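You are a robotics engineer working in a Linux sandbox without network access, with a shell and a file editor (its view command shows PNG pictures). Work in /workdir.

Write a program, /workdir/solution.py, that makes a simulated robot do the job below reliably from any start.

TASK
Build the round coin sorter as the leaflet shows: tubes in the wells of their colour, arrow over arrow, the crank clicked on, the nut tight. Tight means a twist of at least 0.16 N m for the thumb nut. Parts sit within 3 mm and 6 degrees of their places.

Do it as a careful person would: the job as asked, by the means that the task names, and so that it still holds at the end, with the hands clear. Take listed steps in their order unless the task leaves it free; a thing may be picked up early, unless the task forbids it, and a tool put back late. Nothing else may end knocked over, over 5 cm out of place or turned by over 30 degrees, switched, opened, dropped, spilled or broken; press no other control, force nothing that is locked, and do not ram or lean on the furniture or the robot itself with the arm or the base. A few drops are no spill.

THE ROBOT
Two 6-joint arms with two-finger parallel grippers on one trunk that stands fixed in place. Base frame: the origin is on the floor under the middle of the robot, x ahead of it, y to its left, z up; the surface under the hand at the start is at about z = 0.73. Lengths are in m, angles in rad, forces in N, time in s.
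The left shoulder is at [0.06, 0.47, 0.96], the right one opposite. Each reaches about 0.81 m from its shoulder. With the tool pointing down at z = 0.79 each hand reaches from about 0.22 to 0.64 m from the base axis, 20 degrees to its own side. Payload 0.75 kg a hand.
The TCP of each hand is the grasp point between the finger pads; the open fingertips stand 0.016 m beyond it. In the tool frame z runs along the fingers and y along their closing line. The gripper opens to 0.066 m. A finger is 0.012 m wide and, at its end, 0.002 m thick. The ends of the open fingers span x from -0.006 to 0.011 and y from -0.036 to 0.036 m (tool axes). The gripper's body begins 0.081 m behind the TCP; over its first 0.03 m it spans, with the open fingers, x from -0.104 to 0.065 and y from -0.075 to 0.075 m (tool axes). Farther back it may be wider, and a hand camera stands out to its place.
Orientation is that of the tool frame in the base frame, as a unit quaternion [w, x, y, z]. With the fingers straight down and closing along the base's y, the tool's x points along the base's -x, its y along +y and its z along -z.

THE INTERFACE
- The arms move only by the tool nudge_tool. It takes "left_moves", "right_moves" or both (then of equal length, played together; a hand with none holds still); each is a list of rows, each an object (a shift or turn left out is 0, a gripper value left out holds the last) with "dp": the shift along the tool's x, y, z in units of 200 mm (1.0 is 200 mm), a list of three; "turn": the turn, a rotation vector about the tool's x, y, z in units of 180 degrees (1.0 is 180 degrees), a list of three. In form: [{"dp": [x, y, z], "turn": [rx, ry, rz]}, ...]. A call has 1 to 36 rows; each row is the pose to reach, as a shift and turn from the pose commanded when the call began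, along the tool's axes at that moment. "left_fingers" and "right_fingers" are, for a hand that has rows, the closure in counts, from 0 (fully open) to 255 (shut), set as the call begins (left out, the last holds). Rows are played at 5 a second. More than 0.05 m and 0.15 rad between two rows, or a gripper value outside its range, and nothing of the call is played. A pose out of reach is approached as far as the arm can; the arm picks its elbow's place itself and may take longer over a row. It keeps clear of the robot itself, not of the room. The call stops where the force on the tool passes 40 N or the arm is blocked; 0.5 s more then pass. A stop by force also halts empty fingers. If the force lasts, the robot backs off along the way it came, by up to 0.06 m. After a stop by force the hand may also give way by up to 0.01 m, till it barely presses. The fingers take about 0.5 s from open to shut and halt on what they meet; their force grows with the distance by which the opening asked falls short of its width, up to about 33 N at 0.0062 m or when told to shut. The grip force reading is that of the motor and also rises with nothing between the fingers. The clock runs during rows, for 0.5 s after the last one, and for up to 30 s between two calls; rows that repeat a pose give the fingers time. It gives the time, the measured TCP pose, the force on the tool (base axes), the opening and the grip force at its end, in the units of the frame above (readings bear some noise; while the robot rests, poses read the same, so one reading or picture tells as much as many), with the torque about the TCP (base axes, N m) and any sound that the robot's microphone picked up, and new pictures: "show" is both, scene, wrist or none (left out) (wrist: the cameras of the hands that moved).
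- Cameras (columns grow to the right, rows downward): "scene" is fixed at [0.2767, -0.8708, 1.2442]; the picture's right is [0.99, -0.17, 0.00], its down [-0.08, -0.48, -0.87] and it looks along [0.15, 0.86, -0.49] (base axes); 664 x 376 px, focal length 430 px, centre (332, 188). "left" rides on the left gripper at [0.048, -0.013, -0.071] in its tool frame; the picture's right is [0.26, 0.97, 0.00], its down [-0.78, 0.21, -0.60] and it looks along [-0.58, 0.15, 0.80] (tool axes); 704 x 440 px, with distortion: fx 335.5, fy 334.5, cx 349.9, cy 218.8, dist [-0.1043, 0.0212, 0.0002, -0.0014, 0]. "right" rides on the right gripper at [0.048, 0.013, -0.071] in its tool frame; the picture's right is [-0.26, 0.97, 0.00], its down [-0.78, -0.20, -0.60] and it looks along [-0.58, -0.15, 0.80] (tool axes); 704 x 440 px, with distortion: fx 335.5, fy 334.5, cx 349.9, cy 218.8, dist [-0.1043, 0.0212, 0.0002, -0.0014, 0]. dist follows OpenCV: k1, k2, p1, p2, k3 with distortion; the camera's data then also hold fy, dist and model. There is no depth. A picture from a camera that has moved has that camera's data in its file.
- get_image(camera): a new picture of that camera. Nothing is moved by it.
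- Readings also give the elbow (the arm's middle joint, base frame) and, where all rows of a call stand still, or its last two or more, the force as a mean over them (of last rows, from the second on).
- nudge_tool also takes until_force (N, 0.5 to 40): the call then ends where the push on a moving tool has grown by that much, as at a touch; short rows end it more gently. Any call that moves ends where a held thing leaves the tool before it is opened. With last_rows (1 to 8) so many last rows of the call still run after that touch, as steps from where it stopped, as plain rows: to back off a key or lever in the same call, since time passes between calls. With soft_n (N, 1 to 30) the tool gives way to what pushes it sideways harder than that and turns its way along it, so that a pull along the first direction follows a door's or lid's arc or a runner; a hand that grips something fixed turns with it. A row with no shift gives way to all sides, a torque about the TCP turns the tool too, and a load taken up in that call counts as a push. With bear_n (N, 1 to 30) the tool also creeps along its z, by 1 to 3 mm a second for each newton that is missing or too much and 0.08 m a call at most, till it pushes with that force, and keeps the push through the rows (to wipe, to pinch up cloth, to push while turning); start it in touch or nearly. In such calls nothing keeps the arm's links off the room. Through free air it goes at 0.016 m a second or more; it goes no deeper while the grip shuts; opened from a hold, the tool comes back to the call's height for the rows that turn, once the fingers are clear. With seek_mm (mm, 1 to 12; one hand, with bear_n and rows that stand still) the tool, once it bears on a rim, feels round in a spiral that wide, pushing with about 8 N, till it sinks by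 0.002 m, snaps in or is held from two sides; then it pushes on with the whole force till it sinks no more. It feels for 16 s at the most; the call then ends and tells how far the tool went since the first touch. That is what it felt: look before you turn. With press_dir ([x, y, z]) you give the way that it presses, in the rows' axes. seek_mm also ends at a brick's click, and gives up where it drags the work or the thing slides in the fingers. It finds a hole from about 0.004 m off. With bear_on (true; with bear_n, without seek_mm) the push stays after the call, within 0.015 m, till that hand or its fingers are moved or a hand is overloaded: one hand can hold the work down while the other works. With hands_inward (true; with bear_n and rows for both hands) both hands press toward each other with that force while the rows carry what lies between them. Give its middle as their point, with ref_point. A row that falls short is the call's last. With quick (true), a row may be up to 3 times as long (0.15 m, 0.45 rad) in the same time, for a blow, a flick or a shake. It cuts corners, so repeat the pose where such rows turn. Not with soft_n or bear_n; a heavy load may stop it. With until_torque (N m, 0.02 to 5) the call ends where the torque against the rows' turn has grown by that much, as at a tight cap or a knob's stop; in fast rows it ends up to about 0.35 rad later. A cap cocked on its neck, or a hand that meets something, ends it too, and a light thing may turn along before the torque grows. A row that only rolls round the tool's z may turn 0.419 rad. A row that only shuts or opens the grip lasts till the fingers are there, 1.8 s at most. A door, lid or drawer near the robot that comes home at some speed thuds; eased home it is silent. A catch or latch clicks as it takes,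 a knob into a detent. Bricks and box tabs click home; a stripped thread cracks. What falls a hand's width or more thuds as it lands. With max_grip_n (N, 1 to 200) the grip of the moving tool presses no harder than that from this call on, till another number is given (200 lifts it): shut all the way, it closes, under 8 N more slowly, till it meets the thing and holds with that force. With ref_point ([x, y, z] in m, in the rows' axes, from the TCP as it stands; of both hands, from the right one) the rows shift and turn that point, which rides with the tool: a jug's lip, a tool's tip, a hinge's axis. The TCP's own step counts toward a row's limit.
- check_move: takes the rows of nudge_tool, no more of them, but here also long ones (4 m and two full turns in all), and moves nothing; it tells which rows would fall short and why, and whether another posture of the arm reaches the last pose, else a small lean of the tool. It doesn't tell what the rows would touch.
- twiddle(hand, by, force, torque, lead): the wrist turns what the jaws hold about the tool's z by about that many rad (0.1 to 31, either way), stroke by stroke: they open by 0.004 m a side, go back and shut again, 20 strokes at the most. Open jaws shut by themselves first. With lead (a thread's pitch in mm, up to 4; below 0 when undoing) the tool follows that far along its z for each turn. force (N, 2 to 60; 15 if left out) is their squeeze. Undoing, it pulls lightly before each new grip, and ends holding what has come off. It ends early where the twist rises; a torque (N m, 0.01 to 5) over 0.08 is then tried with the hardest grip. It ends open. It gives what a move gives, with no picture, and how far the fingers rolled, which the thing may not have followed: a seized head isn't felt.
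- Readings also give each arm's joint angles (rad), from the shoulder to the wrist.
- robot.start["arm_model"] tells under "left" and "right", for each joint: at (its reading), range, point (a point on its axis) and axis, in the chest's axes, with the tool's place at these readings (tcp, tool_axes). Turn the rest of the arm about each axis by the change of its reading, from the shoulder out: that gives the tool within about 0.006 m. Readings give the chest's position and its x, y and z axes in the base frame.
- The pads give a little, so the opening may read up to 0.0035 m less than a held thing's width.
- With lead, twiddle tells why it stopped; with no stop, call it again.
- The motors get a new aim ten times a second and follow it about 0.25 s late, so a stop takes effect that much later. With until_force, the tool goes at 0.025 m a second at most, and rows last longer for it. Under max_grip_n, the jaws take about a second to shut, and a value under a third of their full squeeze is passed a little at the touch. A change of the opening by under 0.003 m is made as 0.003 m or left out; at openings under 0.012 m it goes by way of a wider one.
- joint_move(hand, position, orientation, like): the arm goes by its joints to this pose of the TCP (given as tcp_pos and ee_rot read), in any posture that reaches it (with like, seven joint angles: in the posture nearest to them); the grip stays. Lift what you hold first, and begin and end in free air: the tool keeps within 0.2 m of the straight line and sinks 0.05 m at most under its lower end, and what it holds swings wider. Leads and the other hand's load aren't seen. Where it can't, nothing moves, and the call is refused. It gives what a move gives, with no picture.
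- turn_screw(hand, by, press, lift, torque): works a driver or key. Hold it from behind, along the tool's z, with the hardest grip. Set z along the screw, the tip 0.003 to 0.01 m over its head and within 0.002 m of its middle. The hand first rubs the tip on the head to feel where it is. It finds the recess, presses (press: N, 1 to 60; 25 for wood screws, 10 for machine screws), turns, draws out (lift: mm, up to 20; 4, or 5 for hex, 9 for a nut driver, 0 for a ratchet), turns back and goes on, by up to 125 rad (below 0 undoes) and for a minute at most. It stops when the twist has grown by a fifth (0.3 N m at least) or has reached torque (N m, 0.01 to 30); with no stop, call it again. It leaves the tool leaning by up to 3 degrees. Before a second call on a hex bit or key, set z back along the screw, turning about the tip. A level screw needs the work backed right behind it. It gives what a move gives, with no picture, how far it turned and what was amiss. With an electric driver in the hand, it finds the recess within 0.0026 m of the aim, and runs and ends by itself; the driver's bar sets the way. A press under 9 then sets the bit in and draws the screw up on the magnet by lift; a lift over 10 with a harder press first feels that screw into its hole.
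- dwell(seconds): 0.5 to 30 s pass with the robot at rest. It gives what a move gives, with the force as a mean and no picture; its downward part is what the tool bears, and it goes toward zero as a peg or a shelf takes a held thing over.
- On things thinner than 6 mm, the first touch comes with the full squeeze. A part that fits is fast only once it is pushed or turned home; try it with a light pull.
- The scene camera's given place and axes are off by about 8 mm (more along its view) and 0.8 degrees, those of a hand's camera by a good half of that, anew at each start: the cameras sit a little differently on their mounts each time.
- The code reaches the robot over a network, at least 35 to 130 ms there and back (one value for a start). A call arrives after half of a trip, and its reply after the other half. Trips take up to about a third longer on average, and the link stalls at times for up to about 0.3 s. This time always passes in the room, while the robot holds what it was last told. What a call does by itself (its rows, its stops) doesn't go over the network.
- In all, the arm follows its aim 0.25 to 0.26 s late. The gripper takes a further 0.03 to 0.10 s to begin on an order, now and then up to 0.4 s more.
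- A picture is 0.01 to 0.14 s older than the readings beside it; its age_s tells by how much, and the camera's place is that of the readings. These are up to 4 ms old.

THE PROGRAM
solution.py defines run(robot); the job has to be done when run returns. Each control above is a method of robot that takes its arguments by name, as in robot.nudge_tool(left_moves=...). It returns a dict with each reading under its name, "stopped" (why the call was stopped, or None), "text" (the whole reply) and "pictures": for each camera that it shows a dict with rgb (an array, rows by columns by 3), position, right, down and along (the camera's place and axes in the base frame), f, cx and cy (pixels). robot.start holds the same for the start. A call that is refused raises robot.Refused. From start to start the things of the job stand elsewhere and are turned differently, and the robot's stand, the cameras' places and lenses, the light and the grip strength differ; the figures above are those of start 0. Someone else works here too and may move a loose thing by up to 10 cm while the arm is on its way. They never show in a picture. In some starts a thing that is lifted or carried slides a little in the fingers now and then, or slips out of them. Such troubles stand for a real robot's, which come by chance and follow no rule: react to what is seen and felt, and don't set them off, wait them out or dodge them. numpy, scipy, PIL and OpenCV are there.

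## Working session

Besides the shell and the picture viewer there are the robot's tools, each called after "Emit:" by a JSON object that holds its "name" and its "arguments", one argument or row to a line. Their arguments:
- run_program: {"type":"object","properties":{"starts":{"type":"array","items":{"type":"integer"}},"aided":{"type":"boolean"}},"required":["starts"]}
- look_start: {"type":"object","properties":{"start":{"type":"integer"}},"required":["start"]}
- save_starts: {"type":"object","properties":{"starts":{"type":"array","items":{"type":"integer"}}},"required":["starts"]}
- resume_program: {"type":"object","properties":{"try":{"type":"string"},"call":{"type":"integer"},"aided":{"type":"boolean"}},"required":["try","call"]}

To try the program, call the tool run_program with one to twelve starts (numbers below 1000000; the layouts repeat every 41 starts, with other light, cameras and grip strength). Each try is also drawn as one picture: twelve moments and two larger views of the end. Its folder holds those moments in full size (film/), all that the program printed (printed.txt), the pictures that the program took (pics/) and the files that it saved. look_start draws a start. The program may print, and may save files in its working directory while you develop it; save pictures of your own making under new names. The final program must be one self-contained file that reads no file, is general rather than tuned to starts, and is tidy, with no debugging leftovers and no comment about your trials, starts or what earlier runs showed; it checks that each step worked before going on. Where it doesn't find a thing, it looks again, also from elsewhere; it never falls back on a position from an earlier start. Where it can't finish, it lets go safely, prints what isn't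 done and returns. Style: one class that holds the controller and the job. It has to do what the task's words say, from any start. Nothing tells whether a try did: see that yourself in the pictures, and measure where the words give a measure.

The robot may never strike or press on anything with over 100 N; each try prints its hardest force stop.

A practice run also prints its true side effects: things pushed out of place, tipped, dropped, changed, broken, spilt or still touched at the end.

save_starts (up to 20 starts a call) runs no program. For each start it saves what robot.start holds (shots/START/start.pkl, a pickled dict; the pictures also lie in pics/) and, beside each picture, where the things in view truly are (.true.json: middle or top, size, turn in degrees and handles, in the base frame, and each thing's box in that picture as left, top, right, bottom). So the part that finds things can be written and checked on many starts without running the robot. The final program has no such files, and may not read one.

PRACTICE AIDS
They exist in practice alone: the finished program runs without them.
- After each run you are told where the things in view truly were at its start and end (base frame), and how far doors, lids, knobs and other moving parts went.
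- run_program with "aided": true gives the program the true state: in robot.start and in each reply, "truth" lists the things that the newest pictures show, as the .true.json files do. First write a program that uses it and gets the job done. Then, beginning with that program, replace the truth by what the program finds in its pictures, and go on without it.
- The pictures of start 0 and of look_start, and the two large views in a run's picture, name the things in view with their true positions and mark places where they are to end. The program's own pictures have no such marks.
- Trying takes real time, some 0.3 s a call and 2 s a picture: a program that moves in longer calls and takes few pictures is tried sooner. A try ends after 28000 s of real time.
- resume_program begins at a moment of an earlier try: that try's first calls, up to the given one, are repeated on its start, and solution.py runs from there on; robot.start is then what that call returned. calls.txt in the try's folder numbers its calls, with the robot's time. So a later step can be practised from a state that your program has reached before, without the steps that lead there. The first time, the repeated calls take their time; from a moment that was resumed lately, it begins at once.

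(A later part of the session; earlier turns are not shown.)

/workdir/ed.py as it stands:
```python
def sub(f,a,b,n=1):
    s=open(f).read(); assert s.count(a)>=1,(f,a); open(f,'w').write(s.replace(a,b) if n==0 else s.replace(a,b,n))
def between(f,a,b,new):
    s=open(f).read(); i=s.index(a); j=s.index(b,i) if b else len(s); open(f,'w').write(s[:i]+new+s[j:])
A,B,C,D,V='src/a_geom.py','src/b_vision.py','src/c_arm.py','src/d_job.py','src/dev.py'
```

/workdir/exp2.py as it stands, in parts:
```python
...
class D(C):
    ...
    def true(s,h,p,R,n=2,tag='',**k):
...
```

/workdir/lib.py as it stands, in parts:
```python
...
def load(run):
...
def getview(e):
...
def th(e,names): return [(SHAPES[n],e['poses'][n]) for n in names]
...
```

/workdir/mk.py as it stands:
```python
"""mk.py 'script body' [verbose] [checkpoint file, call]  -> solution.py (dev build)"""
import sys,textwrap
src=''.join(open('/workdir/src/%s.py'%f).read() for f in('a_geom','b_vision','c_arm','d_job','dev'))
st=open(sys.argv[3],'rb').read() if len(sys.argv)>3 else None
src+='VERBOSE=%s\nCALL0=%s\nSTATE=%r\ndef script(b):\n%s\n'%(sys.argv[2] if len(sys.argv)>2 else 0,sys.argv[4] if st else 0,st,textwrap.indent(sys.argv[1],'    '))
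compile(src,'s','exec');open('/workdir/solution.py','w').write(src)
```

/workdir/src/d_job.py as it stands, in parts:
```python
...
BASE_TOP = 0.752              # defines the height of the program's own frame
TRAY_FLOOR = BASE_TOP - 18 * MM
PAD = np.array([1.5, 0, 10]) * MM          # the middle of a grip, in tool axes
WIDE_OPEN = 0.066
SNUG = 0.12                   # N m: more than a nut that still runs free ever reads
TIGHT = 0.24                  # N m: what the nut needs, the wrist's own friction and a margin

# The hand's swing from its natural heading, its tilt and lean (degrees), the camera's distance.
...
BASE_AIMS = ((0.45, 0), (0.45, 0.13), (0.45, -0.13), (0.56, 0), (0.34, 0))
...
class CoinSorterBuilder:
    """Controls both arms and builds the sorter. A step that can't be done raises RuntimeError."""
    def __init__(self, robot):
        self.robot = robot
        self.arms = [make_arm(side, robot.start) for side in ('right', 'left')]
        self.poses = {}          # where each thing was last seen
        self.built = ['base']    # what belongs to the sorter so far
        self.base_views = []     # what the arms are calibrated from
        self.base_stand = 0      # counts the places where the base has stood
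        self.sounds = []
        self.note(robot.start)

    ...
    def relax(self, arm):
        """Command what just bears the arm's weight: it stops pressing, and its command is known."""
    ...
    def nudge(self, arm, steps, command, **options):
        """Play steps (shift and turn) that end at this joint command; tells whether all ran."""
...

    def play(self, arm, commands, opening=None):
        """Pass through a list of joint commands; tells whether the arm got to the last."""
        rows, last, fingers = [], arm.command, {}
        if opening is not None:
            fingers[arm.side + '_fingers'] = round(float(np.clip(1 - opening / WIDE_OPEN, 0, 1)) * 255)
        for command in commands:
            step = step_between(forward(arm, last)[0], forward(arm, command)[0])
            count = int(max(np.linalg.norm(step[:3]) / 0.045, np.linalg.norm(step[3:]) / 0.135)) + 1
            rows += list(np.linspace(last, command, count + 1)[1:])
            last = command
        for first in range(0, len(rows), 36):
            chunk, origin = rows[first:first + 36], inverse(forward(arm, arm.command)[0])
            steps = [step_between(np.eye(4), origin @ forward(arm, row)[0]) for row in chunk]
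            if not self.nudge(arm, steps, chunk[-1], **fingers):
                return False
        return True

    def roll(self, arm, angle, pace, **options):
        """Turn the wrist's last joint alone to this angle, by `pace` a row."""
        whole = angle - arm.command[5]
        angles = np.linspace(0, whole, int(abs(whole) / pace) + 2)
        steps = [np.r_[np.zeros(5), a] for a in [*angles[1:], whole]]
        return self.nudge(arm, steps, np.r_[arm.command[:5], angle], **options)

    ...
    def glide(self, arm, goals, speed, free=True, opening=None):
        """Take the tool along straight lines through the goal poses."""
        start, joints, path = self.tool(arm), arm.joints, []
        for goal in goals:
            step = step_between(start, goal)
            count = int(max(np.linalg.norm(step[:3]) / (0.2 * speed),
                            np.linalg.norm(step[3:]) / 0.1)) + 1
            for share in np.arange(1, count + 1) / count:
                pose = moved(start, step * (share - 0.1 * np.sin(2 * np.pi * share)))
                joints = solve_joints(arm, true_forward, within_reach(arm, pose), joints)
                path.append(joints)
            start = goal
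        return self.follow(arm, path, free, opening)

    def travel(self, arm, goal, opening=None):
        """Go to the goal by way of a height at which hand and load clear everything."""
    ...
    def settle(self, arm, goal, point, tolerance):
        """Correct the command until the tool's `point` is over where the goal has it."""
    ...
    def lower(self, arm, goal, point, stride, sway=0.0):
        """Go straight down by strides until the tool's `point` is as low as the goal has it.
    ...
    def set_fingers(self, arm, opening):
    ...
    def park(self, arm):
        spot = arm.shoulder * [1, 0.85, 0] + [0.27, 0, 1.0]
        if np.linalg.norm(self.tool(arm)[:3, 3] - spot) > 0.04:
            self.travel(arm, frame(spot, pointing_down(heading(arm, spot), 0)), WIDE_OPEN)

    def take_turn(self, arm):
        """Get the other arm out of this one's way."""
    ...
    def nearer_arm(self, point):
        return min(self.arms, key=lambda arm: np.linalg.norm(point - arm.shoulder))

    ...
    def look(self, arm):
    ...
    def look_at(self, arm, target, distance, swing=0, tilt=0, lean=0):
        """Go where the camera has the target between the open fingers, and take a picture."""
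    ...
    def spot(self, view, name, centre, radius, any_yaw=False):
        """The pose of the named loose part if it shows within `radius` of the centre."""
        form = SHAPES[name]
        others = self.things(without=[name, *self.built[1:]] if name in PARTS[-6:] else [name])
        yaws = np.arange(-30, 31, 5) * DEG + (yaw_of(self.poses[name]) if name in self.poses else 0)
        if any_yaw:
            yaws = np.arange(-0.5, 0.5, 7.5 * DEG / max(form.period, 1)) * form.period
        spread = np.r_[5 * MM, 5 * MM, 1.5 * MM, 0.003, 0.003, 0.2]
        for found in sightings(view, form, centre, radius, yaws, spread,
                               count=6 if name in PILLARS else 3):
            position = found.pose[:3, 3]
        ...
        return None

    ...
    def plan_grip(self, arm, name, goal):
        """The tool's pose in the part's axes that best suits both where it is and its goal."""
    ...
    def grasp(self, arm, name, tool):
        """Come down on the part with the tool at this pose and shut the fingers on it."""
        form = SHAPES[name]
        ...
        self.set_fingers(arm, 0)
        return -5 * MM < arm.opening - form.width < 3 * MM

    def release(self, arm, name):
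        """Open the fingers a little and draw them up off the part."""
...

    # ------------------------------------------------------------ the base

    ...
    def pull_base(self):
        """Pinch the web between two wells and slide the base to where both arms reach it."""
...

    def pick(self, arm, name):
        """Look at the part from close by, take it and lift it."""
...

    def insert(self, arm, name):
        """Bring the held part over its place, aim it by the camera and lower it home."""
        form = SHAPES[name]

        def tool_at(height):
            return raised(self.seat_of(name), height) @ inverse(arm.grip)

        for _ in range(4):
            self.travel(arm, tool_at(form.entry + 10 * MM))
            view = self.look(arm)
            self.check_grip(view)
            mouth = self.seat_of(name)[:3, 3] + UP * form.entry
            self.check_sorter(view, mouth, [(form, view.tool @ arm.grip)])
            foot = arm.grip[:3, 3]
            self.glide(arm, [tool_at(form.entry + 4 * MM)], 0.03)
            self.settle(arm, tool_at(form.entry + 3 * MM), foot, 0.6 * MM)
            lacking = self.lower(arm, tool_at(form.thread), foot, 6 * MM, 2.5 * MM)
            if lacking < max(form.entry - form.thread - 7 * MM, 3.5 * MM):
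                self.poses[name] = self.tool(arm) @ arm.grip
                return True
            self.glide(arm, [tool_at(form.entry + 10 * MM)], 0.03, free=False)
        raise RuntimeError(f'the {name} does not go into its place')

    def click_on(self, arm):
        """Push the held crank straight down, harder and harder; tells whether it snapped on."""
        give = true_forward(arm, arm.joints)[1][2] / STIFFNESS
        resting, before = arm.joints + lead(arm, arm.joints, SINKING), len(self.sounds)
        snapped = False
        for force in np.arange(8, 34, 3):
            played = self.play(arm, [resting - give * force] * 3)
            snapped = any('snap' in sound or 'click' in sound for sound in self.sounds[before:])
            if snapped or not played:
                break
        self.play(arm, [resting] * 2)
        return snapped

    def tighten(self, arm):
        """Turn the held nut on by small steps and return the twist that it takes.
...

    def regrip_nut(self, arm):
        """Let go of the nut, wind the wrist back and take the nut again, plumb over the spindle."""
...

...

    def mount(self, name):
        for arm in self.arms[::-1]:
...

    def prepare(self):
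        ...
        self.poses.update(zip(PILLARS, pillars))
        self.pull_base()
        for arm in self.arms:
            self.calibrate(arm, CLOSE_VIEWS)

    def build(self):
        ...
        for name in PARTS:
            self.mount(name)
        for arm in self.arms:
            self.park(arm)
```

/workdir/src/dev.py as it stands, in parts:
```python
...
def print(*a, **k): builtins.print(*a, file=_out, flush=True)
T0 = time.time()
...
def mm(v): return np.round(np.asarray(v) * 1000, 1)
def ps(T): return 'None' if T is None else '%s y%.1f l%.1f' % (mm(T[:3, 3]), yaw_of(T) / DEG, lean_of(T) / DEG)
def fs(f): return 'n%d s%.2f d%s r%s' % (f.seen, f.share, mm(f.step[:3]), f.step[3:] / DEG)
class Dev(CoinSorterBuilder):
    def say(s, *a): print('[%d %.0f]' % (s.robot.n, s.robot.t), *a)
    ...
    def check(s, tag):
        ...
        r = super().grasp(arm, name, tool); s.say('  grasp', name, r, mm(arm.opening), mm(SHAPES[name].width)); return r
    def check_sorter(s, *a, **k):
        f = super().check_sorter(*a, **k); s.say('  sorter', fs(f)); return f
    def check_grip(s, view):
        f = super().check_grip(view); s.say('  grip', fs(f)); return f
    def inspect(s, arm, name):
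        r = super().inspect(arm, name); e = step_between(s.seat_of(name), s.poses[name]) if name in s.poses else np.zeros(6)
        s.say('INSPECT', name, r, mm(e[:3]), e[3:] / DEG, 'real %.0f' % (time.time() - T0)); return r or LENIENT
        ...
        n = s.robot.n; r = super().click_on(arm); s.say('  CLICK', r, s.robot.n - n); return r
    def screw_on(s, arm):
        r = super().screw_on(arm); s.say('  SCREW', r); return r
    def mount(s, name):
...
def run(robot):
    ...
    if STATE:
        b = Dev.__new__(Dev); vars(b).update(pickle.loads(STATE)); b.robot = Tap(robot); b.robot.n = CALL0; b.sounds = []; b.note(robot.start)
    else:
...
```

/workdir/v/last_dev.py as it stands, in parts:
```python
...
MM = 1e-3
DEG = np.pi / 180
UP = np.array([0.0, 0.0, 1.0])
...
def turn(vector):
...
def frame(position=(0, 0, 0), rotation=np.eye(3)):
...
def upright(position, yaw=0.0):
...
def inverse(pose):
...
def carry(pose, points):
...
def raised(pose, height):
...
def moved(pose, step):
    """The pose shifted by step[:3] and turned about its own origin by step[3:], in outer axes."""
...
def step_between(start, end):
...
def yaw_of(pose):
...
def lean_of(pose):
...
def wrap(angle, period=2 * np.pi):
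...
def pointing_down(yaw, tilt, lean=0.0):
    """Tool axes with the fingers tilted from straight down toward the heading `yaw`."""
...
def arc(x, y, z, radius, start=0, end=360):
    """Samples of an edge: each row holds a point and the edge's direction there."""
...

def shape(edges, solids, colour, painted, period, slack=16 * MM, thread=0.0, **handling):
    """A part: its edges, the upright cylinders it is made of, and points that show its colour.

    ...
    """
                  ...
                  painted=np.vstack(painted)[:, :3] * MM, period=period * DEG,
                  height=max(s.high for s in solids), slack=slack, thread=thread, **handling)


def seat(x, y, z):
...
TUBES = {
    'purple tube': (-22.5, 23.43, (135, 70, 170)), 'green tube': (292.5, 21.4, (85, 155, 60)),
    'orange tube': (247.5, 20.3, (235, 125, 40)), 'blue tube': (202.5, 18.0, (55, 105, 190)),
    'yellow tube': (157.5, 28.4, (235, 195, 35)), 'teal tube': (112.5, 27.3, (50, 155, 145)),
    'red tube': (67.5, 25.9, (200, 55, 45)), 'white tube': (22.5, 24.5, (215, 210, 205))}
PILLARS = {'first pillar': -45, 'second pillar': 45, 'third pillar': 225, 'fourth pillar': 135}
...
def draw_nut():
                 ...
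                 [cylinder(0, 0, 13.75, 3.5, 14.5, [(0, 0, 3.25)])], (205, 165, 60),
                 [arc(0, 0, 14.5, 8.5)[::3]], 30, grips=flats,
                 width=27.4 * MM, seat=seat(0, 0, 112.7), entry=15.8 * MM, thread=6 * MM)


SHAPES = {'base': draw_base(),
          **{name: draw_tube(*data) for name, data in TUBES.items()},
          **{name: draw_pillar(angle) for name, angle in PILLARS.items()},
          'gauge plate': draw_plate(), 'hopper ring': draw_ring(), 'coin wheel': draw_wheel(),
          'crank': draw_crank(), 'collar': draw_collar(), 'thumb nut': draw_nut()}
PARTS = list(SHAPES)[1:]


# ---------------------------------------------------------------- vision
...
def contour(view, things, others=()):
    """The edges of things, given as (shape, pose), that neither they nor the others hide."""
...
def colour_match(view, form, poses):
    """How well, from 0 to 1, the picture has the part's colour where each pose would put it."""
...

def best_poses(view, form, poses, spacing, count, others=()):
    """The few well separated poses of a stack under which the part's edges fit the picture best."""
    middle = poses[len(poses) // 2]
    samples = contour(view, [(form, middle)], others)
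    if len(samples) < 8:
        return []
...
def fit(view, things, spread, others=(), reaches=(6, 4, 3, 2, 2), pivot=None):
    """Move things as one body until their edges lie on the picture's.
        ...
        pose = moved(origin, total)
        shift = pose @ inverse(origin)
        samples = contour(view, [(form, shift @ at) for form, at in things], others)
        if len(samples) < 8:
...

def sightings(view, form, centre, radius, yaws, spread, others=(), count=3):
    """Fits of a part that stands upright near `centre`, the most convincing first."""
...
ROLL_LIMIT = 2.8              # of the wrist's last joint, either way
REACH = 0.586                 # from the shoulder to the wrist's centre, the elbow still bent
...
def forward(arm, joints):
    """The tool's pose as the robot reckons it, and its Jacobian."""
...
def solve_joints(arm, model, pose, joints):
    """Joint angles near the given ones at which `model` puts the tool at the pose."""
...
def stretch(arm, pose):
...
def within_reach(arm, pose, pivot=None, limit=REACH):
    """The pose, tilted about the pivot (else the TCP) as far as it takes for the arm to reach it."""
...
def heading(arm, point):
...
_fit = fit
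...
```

```bash
cd /workdir && cat > e2.py <<'E'
from ed import *
# vision: riders
sub(B,'''def best_poses(view, form, poses, spacing, count, others=()):
    """The few well separated poses of a stack under which the part's edges fit the picture best."""
    middle = poses[len(poses) // 2]
    samples = contour(view, [(form, middle)], others)
''','''def placed(things, pose):
    return [(form, pose @ at) for form, at in things]


def best_poses(view, things, poses, spacing, count, others=()):
    """The few well separated poses of a stack that best fit the things' edges to the picture."""
    middle = poses[len(poses) // 2]
    samples = contour(view, placed(things, middle), others)
''')
sub(B,"contour(view, [(form, shift @ at) for form, at in things], others)","contour(view, placed(things, shift), others)")
sub(B,'''        shift = pose @ inverse(origin)
        samples = contour(view, placed(things, shift), others)''','''        samples = contour(view, placed(things, pose @ inverse(origin)), others)''')
between(B,'def sightings(',None,'''def sightings(view, form, centre, radius, yaws, spread, riders=(), count=3):
    """Fits of a part that stands upright near `centre`, the most convincing first.

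    `riders` are the things that it carries, in its own axes; the last of them gives the colour.
    """
    things = [(form, np.eye(4)), *riders]
    top, on_top = things[-1]
    spacing = 3 * MM if radius > 30 * MM else 1.5 * MM
    x, y = np.mgrid[-radius:radius + 1e-6:spacing, -radius:radius + 1e-6:spacing].reshape(2, -1)
    spots = centre + np.c_[x, y, 0 * x]
    if form.period:
        spots, yaws = np.tile(spots, (len(yaws), 1)), np.repeat(yaws, len(spots))
    else:
        toward = view.camera[:3, 3] - spots
        yaws = np.arctan2(toward[:, 1], toward[:, 0])
    poses = np.tile(np.eye(4), (len(spots), 1, 1))
    poses[:, :3, 3] = spots
    poses[:, 0, 0] = poses[:, 1, 1] = np.cos(yaws)
    poses[:, 1, 0], poses[:, 0, 1] = np.sin(yaws), -np.sin(yaws)
    poses = poses[colour_match(view, top, poses @ on_top) > 0.3]
    fits = []
    for pose in best_poses(view, things, poses, spacing, count) if len(poses) else ():
        found = fit(view, placed(things, pose), spread, reaches=(8, 6, 4, 3, 2, 2))
        found.colour = colour_match(view, top, found.pose[None] @ on_top)[0]
        fits.append(found)
    return sorted(fits, key=lambda f: -f.share * np.sqrt(f.seen * f.colour))
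''')
# nut: its seat is where the thread takes it
sub(A,"slack=16 * MM, thread=0.0, **handling","slack=16 * MM, **handling")
sub(A,"slack=slack, thread=thread, **handling","slack=slack, **handling")
sub(A,'''                 [arc(0, 0, 14.5, 8.5)[::3]], 30, grips=flats,
                 width=27.4 * MM, seat=seat(0, 0, 112.7), entry=15.8 * MM, thread=6 * MM)''','''                 [arc(0, 0, 14.5, 8.5)[::3]], 30, grips=flats,
                 width=27.4 * MM, seat=seat(0, 0, 118.7), entry=9.8 * MM)''')
sub(A,"PARTS = list(SHAPES)[1:]\n","PARTS = list(SHAPES)[1:]\nTHREAD = 6 * MM               # how far the nut runs down from its seat on the thread's start\n")
# play
between(D,"    def play(self","    def roll(self",'''    def play(self, arm, commands, opening=None):
        """Pass through a list of joint commands; tells whether the arm got to the last."""
        rows, ahead, fingers = [arm.command], list(commands)[::-1], {}
        if opening is not None:
            fingers[arm.side + '_fingers'] = round(float(np.clip(1 - opening / WIDE_OPEN, 0, 1)) * 255)
        while ahead:
            step = step_between(forward(arm, rows[-1])[0], forward(arm, ahead[-1])[0])
            if np.linalg.norm(step[:3]) > 0.047 or np.linalg.norm(step[3:]) > 0.14:
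                ahead.append((rows[-1] + ahead[-1]) / 2)
            else:
                rows.append(ahead.pop())
        for first in range(1, len(rows), 36):
            chunk, origin = rows[first:first + 36], inverse(forward(arm, arm.command)[0])
            steps = [step_between(np.eye(4), origin @ forward(arm, row)[0]) for row in chunk]
            if not self.nudge(arm, steps, chunk[-1], **fingers):
                return False
        return True

''')
sub(D,'''            for share in np.arange(1, count + 1) / count:
                pose = moved(start, step * (share - 0.1 * np.sin(2 * np.pi * share)))
                joints = solve_joints(arm, true_forward, within_reach(arm, pose), joints)
                path.append(joints)
            start = goal
''','''            shares = np.arange(1, count + 1) / count
            for share in shares - 0.1 * np.sin(2 * np.pi * shares):
                pose = within_reach(arm, moved(start, step * share))
                joints = solve_joints(arm, true_forward, pose, joints)
                path.append(joints)
            # Where the short way round would wind the wrist past its stop, it goes the long way.
            for joints, share in zip(path[-count:], shares * (wrap(joints[5]) - joints[5])):
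                joints[5] += share
            start = goal
''')
sub(D,"self.travel(arm, frame(spot, pointing_down(heading(arm, spot), 0)), WIDE_OPEN)","""axes = pointing_down(heading(arm, spot), 0)
            self.travel(arm, frame(spot, axes), None if arm.held else WIDE_OPEN)""")
sub(D,'''        return min(self.arms, key=lambda arm: np.linalg.norm(point - arm.shoulder))''','''        """The free arm that has the shorter way to the point."""
        return min(self.arms, key=lambda arm: (bool(arm.held), np.linalg.norm(point - arm.shoulder)))''')
sub(D,"return -5 * MM < arm.opening - form.width < 3 * MM","return abs(arm.opening - form.width) < 5 * MM")
between(D,"    # ------------------------------------------------------------ the base","    def pick(self",'''    # ------------------------------------------------------------ the sorter's stand

    def seat_of(self, name):
        anchor = 'gauge plate' if 'gauge plate' in self.built else 'base'
        return self.poses[anchor] @ inverse(SHAPES[anchor].seat) @ SHAPES[name].seat

    def shift_sorter(self, shift):
        for name in self.built:
            self.poses[name] = shift @ self.poses[name]

    def check_sorter(self, view, pivot, others=()):
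        """Bring the sorter's pose up to date, most exactly at the pivot; tells whether it is there."""
        spread = np.r_[2 * MM, 2 * MM, 0.7 * MM, 0.002, 0.002, 0.02]
        covered = TUBES if 'gauge plate' in self.built else ()
        found = fit(view, self.things(self.built, covered), spread, [*others, *self.things(covered)],
                    pivot=pivot)
        if found.seen > 60 and found.share > 0.55:
            self.shift_sorter(upright(pivot + found.step[:3], found.step[5]) @ frame(-pivot))
        return found.share > 0.45

    def find_sorter(self):
        """Look for the sorter with a free arm; returns how far it is from where it was."""
        base = self.poses['base']
        riders = placed(self.things(self.built[1:]), inverse(base))
        yaws = yaw_of(base) + np.arange(-40, 41, 5) * DEG
        for aim in [base[:2, 3], *BASE_AIMS]:
            aim = np.r_[aim, BASE_TOP]
            arm = self.nearer_arm(aim)
            self.take_turn(arm)
            view = self.look_at(arm, aim, 0.33)
            for found in sightings(view, SHAPES['base'], aim, 0.13, yaws, LOOSE, riders):
                if found.share > 0.55 and found.seen > 150:
                    self.shift_sorter(upright(found.pose[:3, 3], yaw_of(found.pose)) @ inverse(base))
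                    return np.linalg.norm(found.pose[:2, 3] - base[:2, 3])
        raise RuntimeError('the sorter was not found')

    def working_spot(self):
        """Where on the free table between the parts both arms reach the base, one of them plumb."""
        base, shoulder = self.poses['base'][:3, 3], self.arms[1].shoulder
        discs = np.array([[*carry(pose, [*solid.centre, 0])[:2], solid.radius]
                          for form, pose in self.things(without=['base']) for solid in form.solids])
        x = min(base[0], (discs[:, 0] - discs[:, 2]).min() + 0.095)
        on_left = discs[:, 1] > base[1]
        most = max(base[1], (discs[:, 1] - discs[:, 2])[on_left].min(initial=1) - 0.13)
        least = min(base[1], (discs[:, 1] + discs[:, 2])[~on_left].max(initial=-1) + 0.125)
        plumb = shoulder[1] - np.sqrt(PLUMB_REACH ** 2 - (x - shoulder[0]) ** 2)
        y = max(plumb, 0.015) if most > min(plumb, -least) else -plumb
        return upright((x, np.clip(y, least, most), BASE_TOP))

    def pull_sorter(self, tolerance):
        """Slide the sorter to the working spot: by the web between two wells, or by a tube."""
        handle = [name for name in self.built if name == 'base' or name in TUBES][-1]
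        for _ in range(0 if 'gauge plate' in self.built else 5):
            base, pose = self.poses['base'], self.poses[handle]
            if np.linalg.norm(self.stand[:2, 3] - base[:2, 3]) < tolerance:
                return
            arm = self.nearer_arm(base[:3, 3])
            self.take_turn(arm)
            if self.check_sorter(self.look_at(arm, base[:3, 3], 0.22), pose[:3, 3]):
                pose = self.poses[handle]
                goal = self.stand @ inverse(self.poses['base']) @ pose
                grip = self.plan_grip(arm, handle, goal)
                self.travel(arm, raised(pose @ grip, 0.04))
                if self.grasp(arm, handle, pose @ grip):
                    self.drag(arm, goal @ grip)
                    shift = self.tool(arm) @ inverse(pose @ grip)
                    self.shift_sorter(upright((*shift[:2, 3], 0), yaw_of(shift)))
                self.release(arm, handle)
            self.find_sorter()

    def drag(self, arm, goal):
        """Slide what the arm grips over the table, making up for the lag that its friction brings."""
        start, lag = self.tool(arm), np.zeros(6)
        for share in (0.25, 0.5, 0.75, 1, 1):
            target = moved(start, share * step_between(start, goal))
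            self.glide(arm, [moved(target, lag)], 0.04, free=False)
            lag[:2] = np.clip(lag + step_between(self.tool(arm), target), -0.025, 0.025)[:2]
        self.relax(arm)

    # ------------------------------------------------------------ assembling

    def check_grip(self, view):
        """Measure how the held part sits in the fingers."""
        arm, form = view.arm, SHAPES[view.arm.held]
        local = Record(**{**vars(view), 'camera': inverse(view.tool) @ view.camera})
        sorter = placed(self.things(self.built), inverse(view.tool))
        spread = np.r_[3 * MM, 1 * MM, 3 * MM, 2 * DEG, 5 * DEG, 3 * DEG]

        def fit_from(grip):
            return fit(local, [(form, grip)], spread, sorter, (10, 7, 5, 3, 2, 2), PAD)

        found = fit_from(arm.grip)
        if found.share < 0.8:
            slides = np.array([frame(PAD + np.array([x, 0, z]) * MM, turn([0, pitch * DEG, 0]))
                               for pitch in range(-24, 25, 3) for x in range(-8, 9) for z in range(-14, 15)])
            guesses = best_poses(local, [(form, np.eye(4))], slides @ frame(-PAD) @ arm.grip,
                                 0.8 * MM, 4, sorter)
            best = max(map(fit_from, guesses), key=lambda f: f.share, default=found)
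            found = best if best.share > found.share + 0.1 else found
        if found.share > 0.55:
            arm.grip = found.pose
        return found

''')
between(D,"    def insert(self","    def click_on(self",'''    def insert(self, arm, name):
        """Bring the held part over its place, aim it by the camera and lower it home."""
        form, hidden = SHAPES[name], False

        def tool_at(height):
            return raised(self.seat_of(name), height) @ inverse(arm.grip)

        def sorter_is_there():
            view = self.look(arm)
            self.check_grip(view)
            mouth = self.seat_of(name)[:3, 3] + UP * form.entry
            return self.check_sorter(view, mouth, [(form, view.tool @ arm.grip)]) or hidden

        for _ in range(6):
            self.take_turn(arm)
            self.travel(arm, tool_at(form.entry + 10 * MM))
            there = sorter_is_there()
            if there:
                foot = arm.grip[:3, 3]
                self.glide(arm, [tool_at(form.entry + 4 * MM)], 0.03)
                self.settle(arm, tool_at(form.entry + 3 * MM), foot, 0.6 * MM)
                lacking = self.lower(arm, tool_at(0), foot, 6 * MM, 2.5 * MM)
                there = sorter_is_there()
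                if there and lacking < max(form.entry - 7 * MM, 3.5 * MM):
                    self.poses[name] = self.tool(arm) @ arm.grip
                    return
                self.glide(arm, [tool_at(form.entry + 10 * MM)], 0.03, free=False)
            if not there:
                hidden = self.find_sorter() < 4 * MM
                if stretch(arm, tool_at(form.entry)) > REACH:
                    self.pull_sorter(12 * MM)
        raise RuntimeError(f'the {name} does not go into its place')

''')
between(D,"    def regrip_nut(self","    def mount(self",'''    def grip_nut(self, arm):
        """Wind the wrist back and take the nut, plumb over the spindle; tells whether it is held."""
        form = SHAPES['thumb nut']
        self.roll(arm, -ROLL_LIMIT, 0.4)
        tool, spot = self.tool(arm), carry(self.seat_of('thumb nut'), [0, 0, 11 * MM])
        plumb = within_reach(arm, frame(spot, pointing_down(np.arctan2(-tool[0, 1], tool[1, 1]), 0)))
        if abs(tool[2, 3] - spot[2]) > 2.5 * MM:
            self.glide(arm, [plumb], 0.03)
        self.settle(arm, plumb, PAD * UP, 1.2 * MM)
        self.set_fingers(arm, 0)
        return abs(arm.opening - form.width) < 2.5 * MM

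    def screw_on(self):
        """Run the nut down with the wrist, stroke by stroke; tells whether it is then tight."""
        form, twist = SHAPES['thumb nut'], 0
        spot = self.seat_of('thumb nut')[:3, 3]
        arm = self.nearer_arm(spot)
        self.take_turn(arm)
        if not self.check_sorter(self.look_at(arm, spot, 0.16), spot):
            self.find_sorter()
            return False
        spot = self.seat_of('thumb nut')[:3, 3] + UP * 45 * MM
        self.travel(arm, frame(spot, pointing_down(heading(arm, spot), 0)), form.width + form.slack)
        for _ in range(12):
            if twist >= TIGHT or not self.grip_nut(arm):
                break
            if twist > SNUG or not self.roll(arm, ROLL_LIMIT - 0.4, 0.2, until_torque=0.1):
                twist = self.tighten(arm)
            self.set_fingers(arm, form.width + form.slack)
        self.release(arm, 'thumb nut')
        return twist >= TIGHT and self.inspect(arm, 'thumb nut', THREAD)

    def inspect(self, arm, name, depth=0.0):
        """Tell by looking whether the part sits in its place; None if it isn't seen there at all."""
        form, verdict = SHAPES[name], None
        spread = np.r_[1 * MM, 1 * MM, 2 * MM, 1 * DEG, 1 * DEG, 5 * DEG]
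        for swing in (0, 50, -50):
            top = carry(self.seat_of(name), UP * form.height)
            view = self.look_at(arm, top, 0.21, swing, tilt=8)
            if not self.check_sorter(view, top, [(form, self.seat_of(name))]):
                self.find_sorter()
                continue
            place, sorter = raised(self.seat_of(name), -depth), self.things(self.built, [name])
            guesses = [raised(place, height) @ upright((0, 0, 0), yaw * DEG)
                       for height in np.arange(0, form.entry + 4 * MM, 4 * MM)
                       for yaw in ((0, 10, 20) if name == 'thumb nut' else (0,))]
            fits = [fit(view, [(form, guess)], spread, sorter) for guess in guesses]
            for found in fits:
                found.seated = np.linalg.norm(found.pose[:3, 3] - place[:3, 3]) < 2.6 * MM
            found = max(fits, key=lambda f: f.share + 0.08 * f.seated)
            if found.share > 0.5:
                self.poses[name], verdict = found.pose, found.seated
            if verdict:
                break
        return verdict

    def fit_part(self, name):
        """One attempt to take the part and put it in; tells whether it then sits in its place."""
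        self.pull_sorter(30 * MM)
        arm = self.nearer_arm(self.poses[name][:3, 3])
        self.take_turn(arm)
        if not self.pick(arm, name):
            return False
        self.insert(arm, name)
        fast = name != 'crank' or self.click_on(arm)
        self.release(arm, name)
        return fast and self.inspect(arm, name)

''')
sub(D,'''        self.pull_base()
        for arm in self.arms:''','''        self.stand = self.working_spot()
        self.pull_sorter(12 * MM)
        self.base_stand += 1
        for arm in self.arms:''')
sub(D,'''            self.mount(name)
        for arm in self.arms:''','''            self.mount(name)
        if not any(self.screw_on() for _ in range(2)):
            raise RuntimeError('the thumb nut did not come tight')
        for arm in self.arms:''')
sub(D,"        self.sounds = []\n","        self.stand = None        # where the sorter is to stand\n        self.sounds = []\n")
sub(D,"        spread = np.r_[5 * MM, 5 * MM, 1.5 * MM, 0.003, 0.003, 0.2]\n        for found in sightings(view, form, centre, radius, yaws, spread,","        for found in sightings(view, form, centre, radius, yaws, LOOSE,")
sub(D,"WIDE_OPEN = 0.066\n","WIDE_OPEN = 0.066\nPLUMB_REACH = 0.562           # how far out from the shoulder the hand can stand plumb on the nut\nLOOSE = np.r_[5 * MM, 5 * MM, 1.5 * MM, 0.003, 0.003, 0.2]   # the play of a fit to a standing thing\n")
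# dev
sub(V,'''    def check_sorter(s, *a, **k):
        f = super().check_sorter(*a, **k); s.say('  sorter', fs(f)); return f''','''    def check_sorter(s, *a, **k):
        r = super().check_sorter(*a, **k); s.say('  sorter', fs(LASTFIT[0]), '' if r else 'NOT THERE'); return r
    def find_sorter(s):
        r = super().find_sorter(); s.say('  FIND sorter', mm(r), ps(s.poses['base']), fs(LASTFIT[0])); return r''')
sub(V,"class Dev(","LASTFIT = [None]; _fit = fit\ndef fit(*a, **k): LASTFIT[0] = _fit(*a, **k); return LASTFIT[0]\nclass Dev(")
sub(V,"def inspect(s, arm, name):\n        r = super().inspect(arm, name)","def inspect(s, arm, name, *a):\n        r = super().inspect(arm, name, *a)")
sub(V,"def screw_on(s, arm):\n        r = super().screw_on(arm)","def grip_nut(s, arm):\n        r = super().grip_nut(arm); s.say('   grip_nut', arm.side, r, mm(arm.opening)); return r\n    def screw_on(s):\n        s.check('screw'); r = super().screw_on()")
sub(V,"b.sounds = [];","b.sounds = []; b.stand = vars(b).get('stand', b.poses.get('base'));")
E
python3 e2.py && cat > t6.py <<'E'
import pickle,glob,json,sys
for f in 'a_geom','b_vision','c_arm','d_job': exec(compile(open('/workdir/src/%s.py'%f).read(),f,'exec'))
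np.set_printoptions(suppress=True,linewidth=200,precision=2)
print(json.dumps(json.load(open(sorted(glob.glob('shots/3/**/*scene*.true.json',recursive=True))[0])))[:1500])
E
python3 t6.py; ls shots/3 shots/3/*; cat t4.py | head -30
```

```text
{"time_s": 0.0, "things": [{"name": "round coin sorter base", "centre": [0.465, 0.035, 0.741], "size": [0.18, 0.185, 0.022], "yaw": -91.0, "tilt": 0, "foot_top_z": [0.73, 0.752], "box": [262, 183, 347, 225]}, {"name": "five pence tube", "centre": [0.4, 0.378, 0.771], "size": [0.024, 0.024, 0.075], "yaw": -90.0, "tilt": 0, "foot_top_z": [0.734, 0.809], "box": [288, 243, 301, 282]}, {"name": "one penny tube", "centre": [0.32, 0.444, 0.771], "size": [0.027, 0.027, 0.075], "yaw": -90.0, "tilt": 0, "foot_top_z": [0.734, 0.809], "box": [320, 265, 334, 307]}, {"name": "twenty pence tube", "centre": [0.4, 0.246, 0.771], "size": [0.028, 0.028, 0.075], "yaw": -90.0, "tilt": 0, "foot_top_z": [0.734, 0.809], "box": [304, 214, 317, 249]}, {"name": "one pound tube", "centre": [0.32, 0.312, 0.771], "size": [0.03, 0.03, 0.075], "yaw": -90.0, "tilt": 0, "foot_top_z": [0.734, 0.809], "box": [334, 231, 348, 269]}, {"name": "ten pence tube", "centre": [0.4, 0.444, 0.771], "size": [0.031, 0.031, 0.075], "yaw": -90.0, "tilt": 0, "foot_top_z": [0.734, 0.809], "box": [276, 260, 294, 303]}, {"name": "two pence tube", "centre": [0.32, 0.378, 0.771], "size": [0.032, 0.032, 0.075], "yaw": -90.0, "tilt": 0, "foot_top_z": [0.734, 0.809], "box": [326, 246, 343, 288]}, {"name": "fifty pence tube", "centre": [0.32, 0.246, 0.771], "size": [0.034, 0.034, 0.075], "yaw": -90.0, "tilt": 0, "foot_top_z": [0.734, 0.809], "box": [339, 216, 354, 254]}, {"name": "two pound tube", "centre": [0.4, 0.312, 0.771], "size":
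shots/3/start.pkl

shots/3:
pics
start.pkl

shots/3/pics:
000_left.json
000_left.png
000_left.true.json
000_right.json
000_right.png
000_right.true.json
000_scene.json
000_scene.png
000_scene.true.json
from lib import *
L=load('013')
def nut(R,H,r):
    P=[polar(R,a) for a in range(0,360,30)]
    return shape([outline(P,H,1.0),arc(0,0,H,r),outline(P,0,1.0)],[cylinder(0,0,R-.35,0,H,[(0,0,r)],False)],(205,165,60),[arc(0,0,14,8.5)[::3]],30)
spread = np.r_[3 * MM, 3 * MM, 5 * MM, 3 * DEG, 3 * DEG, 5 * DEG]
for n in (508,516,551,557,563):
    e=L[n]; v=getview(e)
    p=e['poses']['thumb nut'] if n==508 else v.tool@e['grip'] if n in(516,551) else e['poses']['gauge plate']@frame(UP*57*MM)
    pl=e['poses']['gauge plate']
    if n>508:
      f=fit(v,th(e,['gauge plate','hopper ring','coin wheel','crank']),np.r_[2*MM,2*MM,2*MM,.002,.002,.02],th(e,TUBES),pivot=carry(pl,[0,0,.05])); print(n,'sorter',fs(f)); pl=f.pose
    for R,H in ((14,12),(14,11),(14,10),(14.25,12),(14.25,11),(14.5,12),(14.5,11),(14.5,10)):
        F=[fit(v,[(nut(R,H,3.25*R/14),p@upright((0,0,0),y*DEG))],spread,reaches=(10,7,5,3,2,2)) for y in range(0,30,5)]
        g=max(F,key=lambda f:f.share); print(n,R,H,'%.2f'%g.share,'foot',mm(g.pose[:3,3]),'axis',g.pose[:2,2]/DEG, 'in tool', mm((inverse(v.tool)@g.pose)[:3,3]),'on plate',mm((inverse(pl)@g.pose)[:3,3])+[0,0,64])
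```

```bash
cd /workdir && cat > t6.py <<'E'
import pickle,glob,json,sys
for f in 'a_geom','b_vision','c_arm','d_job': exec(compile(open('/workdir/src/%s.py'%f).read(),f,'exec'))
np.set_printoptions(suppress=True,linewidth=200,precision=2)
N={'five pence':'blue','one penny':'orange','twenty pence':'green','one pound':'purple','ten pence':'white','two pence':'red','fifty pence':'teal','two pound':'yellow'}
def world(k):
    st=pickle.load(open('shots/%d/start.pkl'%k,'rb')); b=CoinSorterBuilder(Record(start=st))
    T={}
    for f in glob.glob('shots/%d/pics/*.true.json'%k):
        for t in json.load(open(f))['things']: T[t['name']]=t
    pil=[]
    for n,t in T.items():
        p=upright((*t['centre'][:2],TRAY_FLOOR),(t['yaw']+90)*DEG)
        if 'tube' in n and n[:-5] in N: b.poses[N[n[:-5]]+' tube']=p
        elif 'base' in n: b.poses['base']=upright((*t['centre'][:2],BASE_TOP),(t['yaw']+90)*DEG)
        elif 'pillar' in n: pil.append(p)
        elif 'plate' in n: b.poses['gauge plate']=p
        elif 'ring' in n: b.poses['hopper ring']=p
        elif 'wheel' in n: b.poses['coin wheel']=p
    b.poses.update(zip(PILLARS,sorted(pil,key=lambda p:np.linalg.norm(p[:3,3]-b.arms[1].shoulder))))
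    for n,o in (('crank',(-137,57)),('collar',(-217,36)),('thumb nut',(0,-141))): b.poses[n]=b.poses['gauge plate']@seat(*o,0)
    return b
if __name__=='__main__':
  for k in range(20):
    b=world(k); b0=b.poses['base']; s=b.working_spot()
    a=b.nearer_arm(b0[:3,3]); g=b.plan_grip(a,'base',s)
    out=['base:%s%d'%(a.side[0],round(180-lean_of(g)/DEG))]
    b.poses['base']=s; worst=(9,)
    for n in PARTS:
        if n not in b.poses: out.append('?'); continue
        a=b.nearer_arm(b.poses[n][:3,3]); goal=b.seat_of(n); g=b.plan_grip(a,n,goal); fl=''
        for T in (b.poses[n]@g,raised(b.poses[n]@g,.1),goal@g):
            q=np.array([0.5,0.3,1.4,0,1.,0]); T0=frame(T[:3,3],pointing_down(heading(a,T[:3,3]),0)); 
            for u in np.linspace(0,1,6): q=solve_joints(a,forward,moved(within_reach(a,T0),step_between(within_reach(a,T0),T)*u),q)
            worst=min(worst,(q[4],q[3],n))
            if stretch(a,T)>REACH+.002: fl='!'
        out.append('%d%s'%(round(180-lean_of(g)/DEG),fl)); b.poses[n]=goal; b.built.append(n)
    print(k,np.round(b0[:2,3]*1000),np.round(s[:2,3]*1000),'%.3f'%min(np.linalg.norm((s[:3,3]-a.shoulder)[:2]) for a in b.arms),' '.join(out),'| %.2f %.2f %s'%worst)
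E
python3 t6.py
```

```text
0 [474. -60.] [356.  -1.] 0.555 base:r0 8 12 4 0 0 0 0 0 20 ? ? ? 0 0 0 0 0 0 | 0.52 -0.00 collar
1 [519. -94.] [411. -31.] 0.562 base:r0 24 28 20 8 0 0 4 16 36 ? ? ? 0 4 12 0 0 0 | 0.25 0.37 purple tube
2 [465.  65.] [360.  22.] 0.539 base:l12 4 8 0 0 0 0 0 0 16 ? ? ? 4 4 0 8 4 4 | 0.57 0.04 purple tube
3 [465.  35.] [369.  15.] 0.550 base:l20 8 8 4 0 0 0 0 0 20 ? ? ? 4 4 0 4 4 4 | 0.50 0.05 purple tube
4 [436.  70.] [367.  15.] 0.549 base:l4 8 8 4 0 0 0 0 0 20 ? ? ? 4 4 0 4 4 4 | 0.48 0.10 purple tube
5 [486. -34.] [412.  32.] 0.562 base:r0 12 12 4 0 0 0 0 4 24 ? ? ? 12 0 0 12 16 16 | 0.23 0.31 collar
6 [452.  14.] [361.  15.] 0.546 base:l20 4 8 0 0 0 0 0 0 16 ? ? ? 4 4 0 4 4 4 | 0.54 0.09 hopper ring
7 [468. -34.] [368.  15.] 0.549 base:r0 8 8 4 0 0 0 0 0 20 ? ? ? 4 4 0 4 4 4 | 0.51 0.00 collar
8 [508. -42.] [413.  33.] 0.562 base:r0 12 12 4 0 0 0 0 4 24 ? ? ? 16 0 0 16 16 16 | 0.23 0.22 collar
9 [491.  61.] [403.  25.] 0.562 base:l20 12 12 4 0 0 0 0 4 20 ? ? ? 12 12 0 12 12 12 | 0.44 0.10 purple tube
10 [503.  59.] [405.  57.] 0.538 base:l20 4 4 0 0 0 0 0 0 16 ? ? ? 20 0 0 20 20 20 | 0.31 0.14 collar
11 [507. -36.] [419.  37.] 0.562 base:r0 12 12 4 0 0 0 0 4 24 ? ? ? 16 0 0 16 16 16 | 0.20 0.14 collar
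12 [507. -47.] [405.  26.] 0.562 base:r0 12 12 4 0 0 0 0 4 20 ? ? ? 12 0 0 12 12 12 | 0.29 0.16 collar
13 [468.  21.] [369.  15.] 0.550 base:l24 8 8 4 0 0 0 0 0 20 ? ? ? 4 4 0 4 4 4 | 0.50 0.05 purple tube
14 [439. -33.] [353.  15.] 0.541 base:r0 4 8 0 0 0 0 0 0 16 ? ? ? 0 4 0 0 4 4 | 0.43 0.01 collar
15 [434. -28.] [357.  15.] 0.543 base:r0 4 8 0 0 0 0 0 0 16 ? ? ? 0 4 0 0 4 4 | 0.50 0.00 collar
16 [457. 122.] [356.  83.] 0.487 base:l0 0 0 0 0 0 0 0 0 0 ? ? ? 16 0 0 16 20 20 | 0.26 0.08 collar
17 [407. -73.] [323.  -1.] 0.538 base:r0 4 8 0 0 0 0 0 0 16 ? ? ? 0 0 0 0 0 0 | 0.46 -0.00 collar
18 [506. -41.] [414.  33.] 0.562 base:r0 12 12 4 0 0 0 0 4 24 ? ? ? 16 0 0 16 16 16 | 0.25 0.16 collar
19 [470.   1.] [355.  15.] 0.542 base:l28 4 8 0 0 0 0 0 0 16 ? ? ? 0 4 0 0 4 4 | 0.53 0.09 hopper ring
```

```bash
cd /workdir && cat > x1.py <<'E'
b.prepare()
for n in PARTS: b.mount(n)
print('TIGHT', any(b.screw_on() for _ in range(2)))
for a in b.arms: b.park(a)
E
cat > t7.py <<'E'
from lib import *
exec(compile(open('/workdir/src/d_job.py').read(),'d','exec'))
L=load('017_start4')
rng=np.random.default_rng(1)
for n,e in L.items():
    if e['by'].startswith('look_at/inspect') and len(e['built']) in (1,4,8,12,13,14,15,16,17):
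        v=getview(e); base=e['poses']['base']; t=time.time()
        riders=placed(th(e,e['built'][1:]),inverse(base))
        aim=base[:3,3]+np.r_[rng.uniform(-.06,.06,2),0]
        F=sightings(v,SHAPES['base'],aim,0.13,yaw_of(base)+np.arange(-38,41,5)*DEG,LOOSE,riders)
        print(e['built'][-1],'%.1fs'%(time.time()-t),[(f.seen,round(f.share,2),mm(f.pose[:3,3]-base[:3,3]).tolist()) for f in F[:2]])
E
python3 t7.py; python3 -m pyflakes --version
```

```text
base 2.1s [(528, np.float64(0.91), [0.1, 0.2, -0.0]), (513, np.float64(0.18), [-6.1, 3.5, -0.8])]
orange tube 0.3s [(794, np.float64(0.9), [0.2, -0.2, 0.5]), (800, np.float64(0.31), [-2.7, -3.1, -1.1])]
red tube 0.5s [(944, np.float64(0.9), [-0.0, 0.4, -0.0]), (910, np.float64(0.17), [-8.0, 1.4, -1.2])]
third pillar 0.6s [(1205, np.float64(0.91), [-0.7, -0.0, -0.3]), (1214, np.float64(0.25), [-7.8, 2.5, 4.0])]
fourth pillar 0.8s [(1385, np.float64(0.22), [1.9, 4.7, 1.8]), (1285, np.float64(0.17), [37.7, 4.6, -0.5])]
gauge plate 1.1s [(1051, np.float64(0.79), [0.7, 0.5, 1.4]), (1037, np.float64(0.26), [-2.8, -4.9, 0.9])]
hopper ring 1.2s [(1090, np.float64(0.5), [-0.2, 0.2, 0.1]), (1160, np.float64(0.15), [-8.9, -0.9, 0.2])]
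coin wheel 1.1s [(923, np.float64(0.69), [0.6, 0.2, 0.3]), (924, np.float64(0.22), [2.2, -12.5, 0.7])]
crank 0.9s [(969, np.float64(0.74), [-0.3, 0.3, -0.0]), (953, np.float64(0.22), [0.2, -9.2, 0.9])]
python3.13: No module named pyflakes
```

```bash
cd /workdir && python3 - <<'E'
from ed import *
sub(D,"def find_sorter(self):","def find_sorter(self, newest=()):")
sub(D,"riders = placed(self.things(self.built[1:]), inverse(base))","riders = placed(self.things([*self.built[1:], *newest]), inverse(base))")
sub(D,"if found.share > 0.55 and found.seen > 150:","if found.share > 0.47 and found.seen > 150:")
sub(D,'''                self.find_sorter()
                continue''','''                self.poses[name] = self.seat_of(name)
                self.find_sorter([name])
                continue''')
sub(V,"def find_sorter(s):\n        r = super().find_sorter();","def find_sorter(s, *a):\n        r = super().find_sorter(*a);")
E
python3 mk.py "$(cat x1.py)" 1
```

```text
(no output)
```

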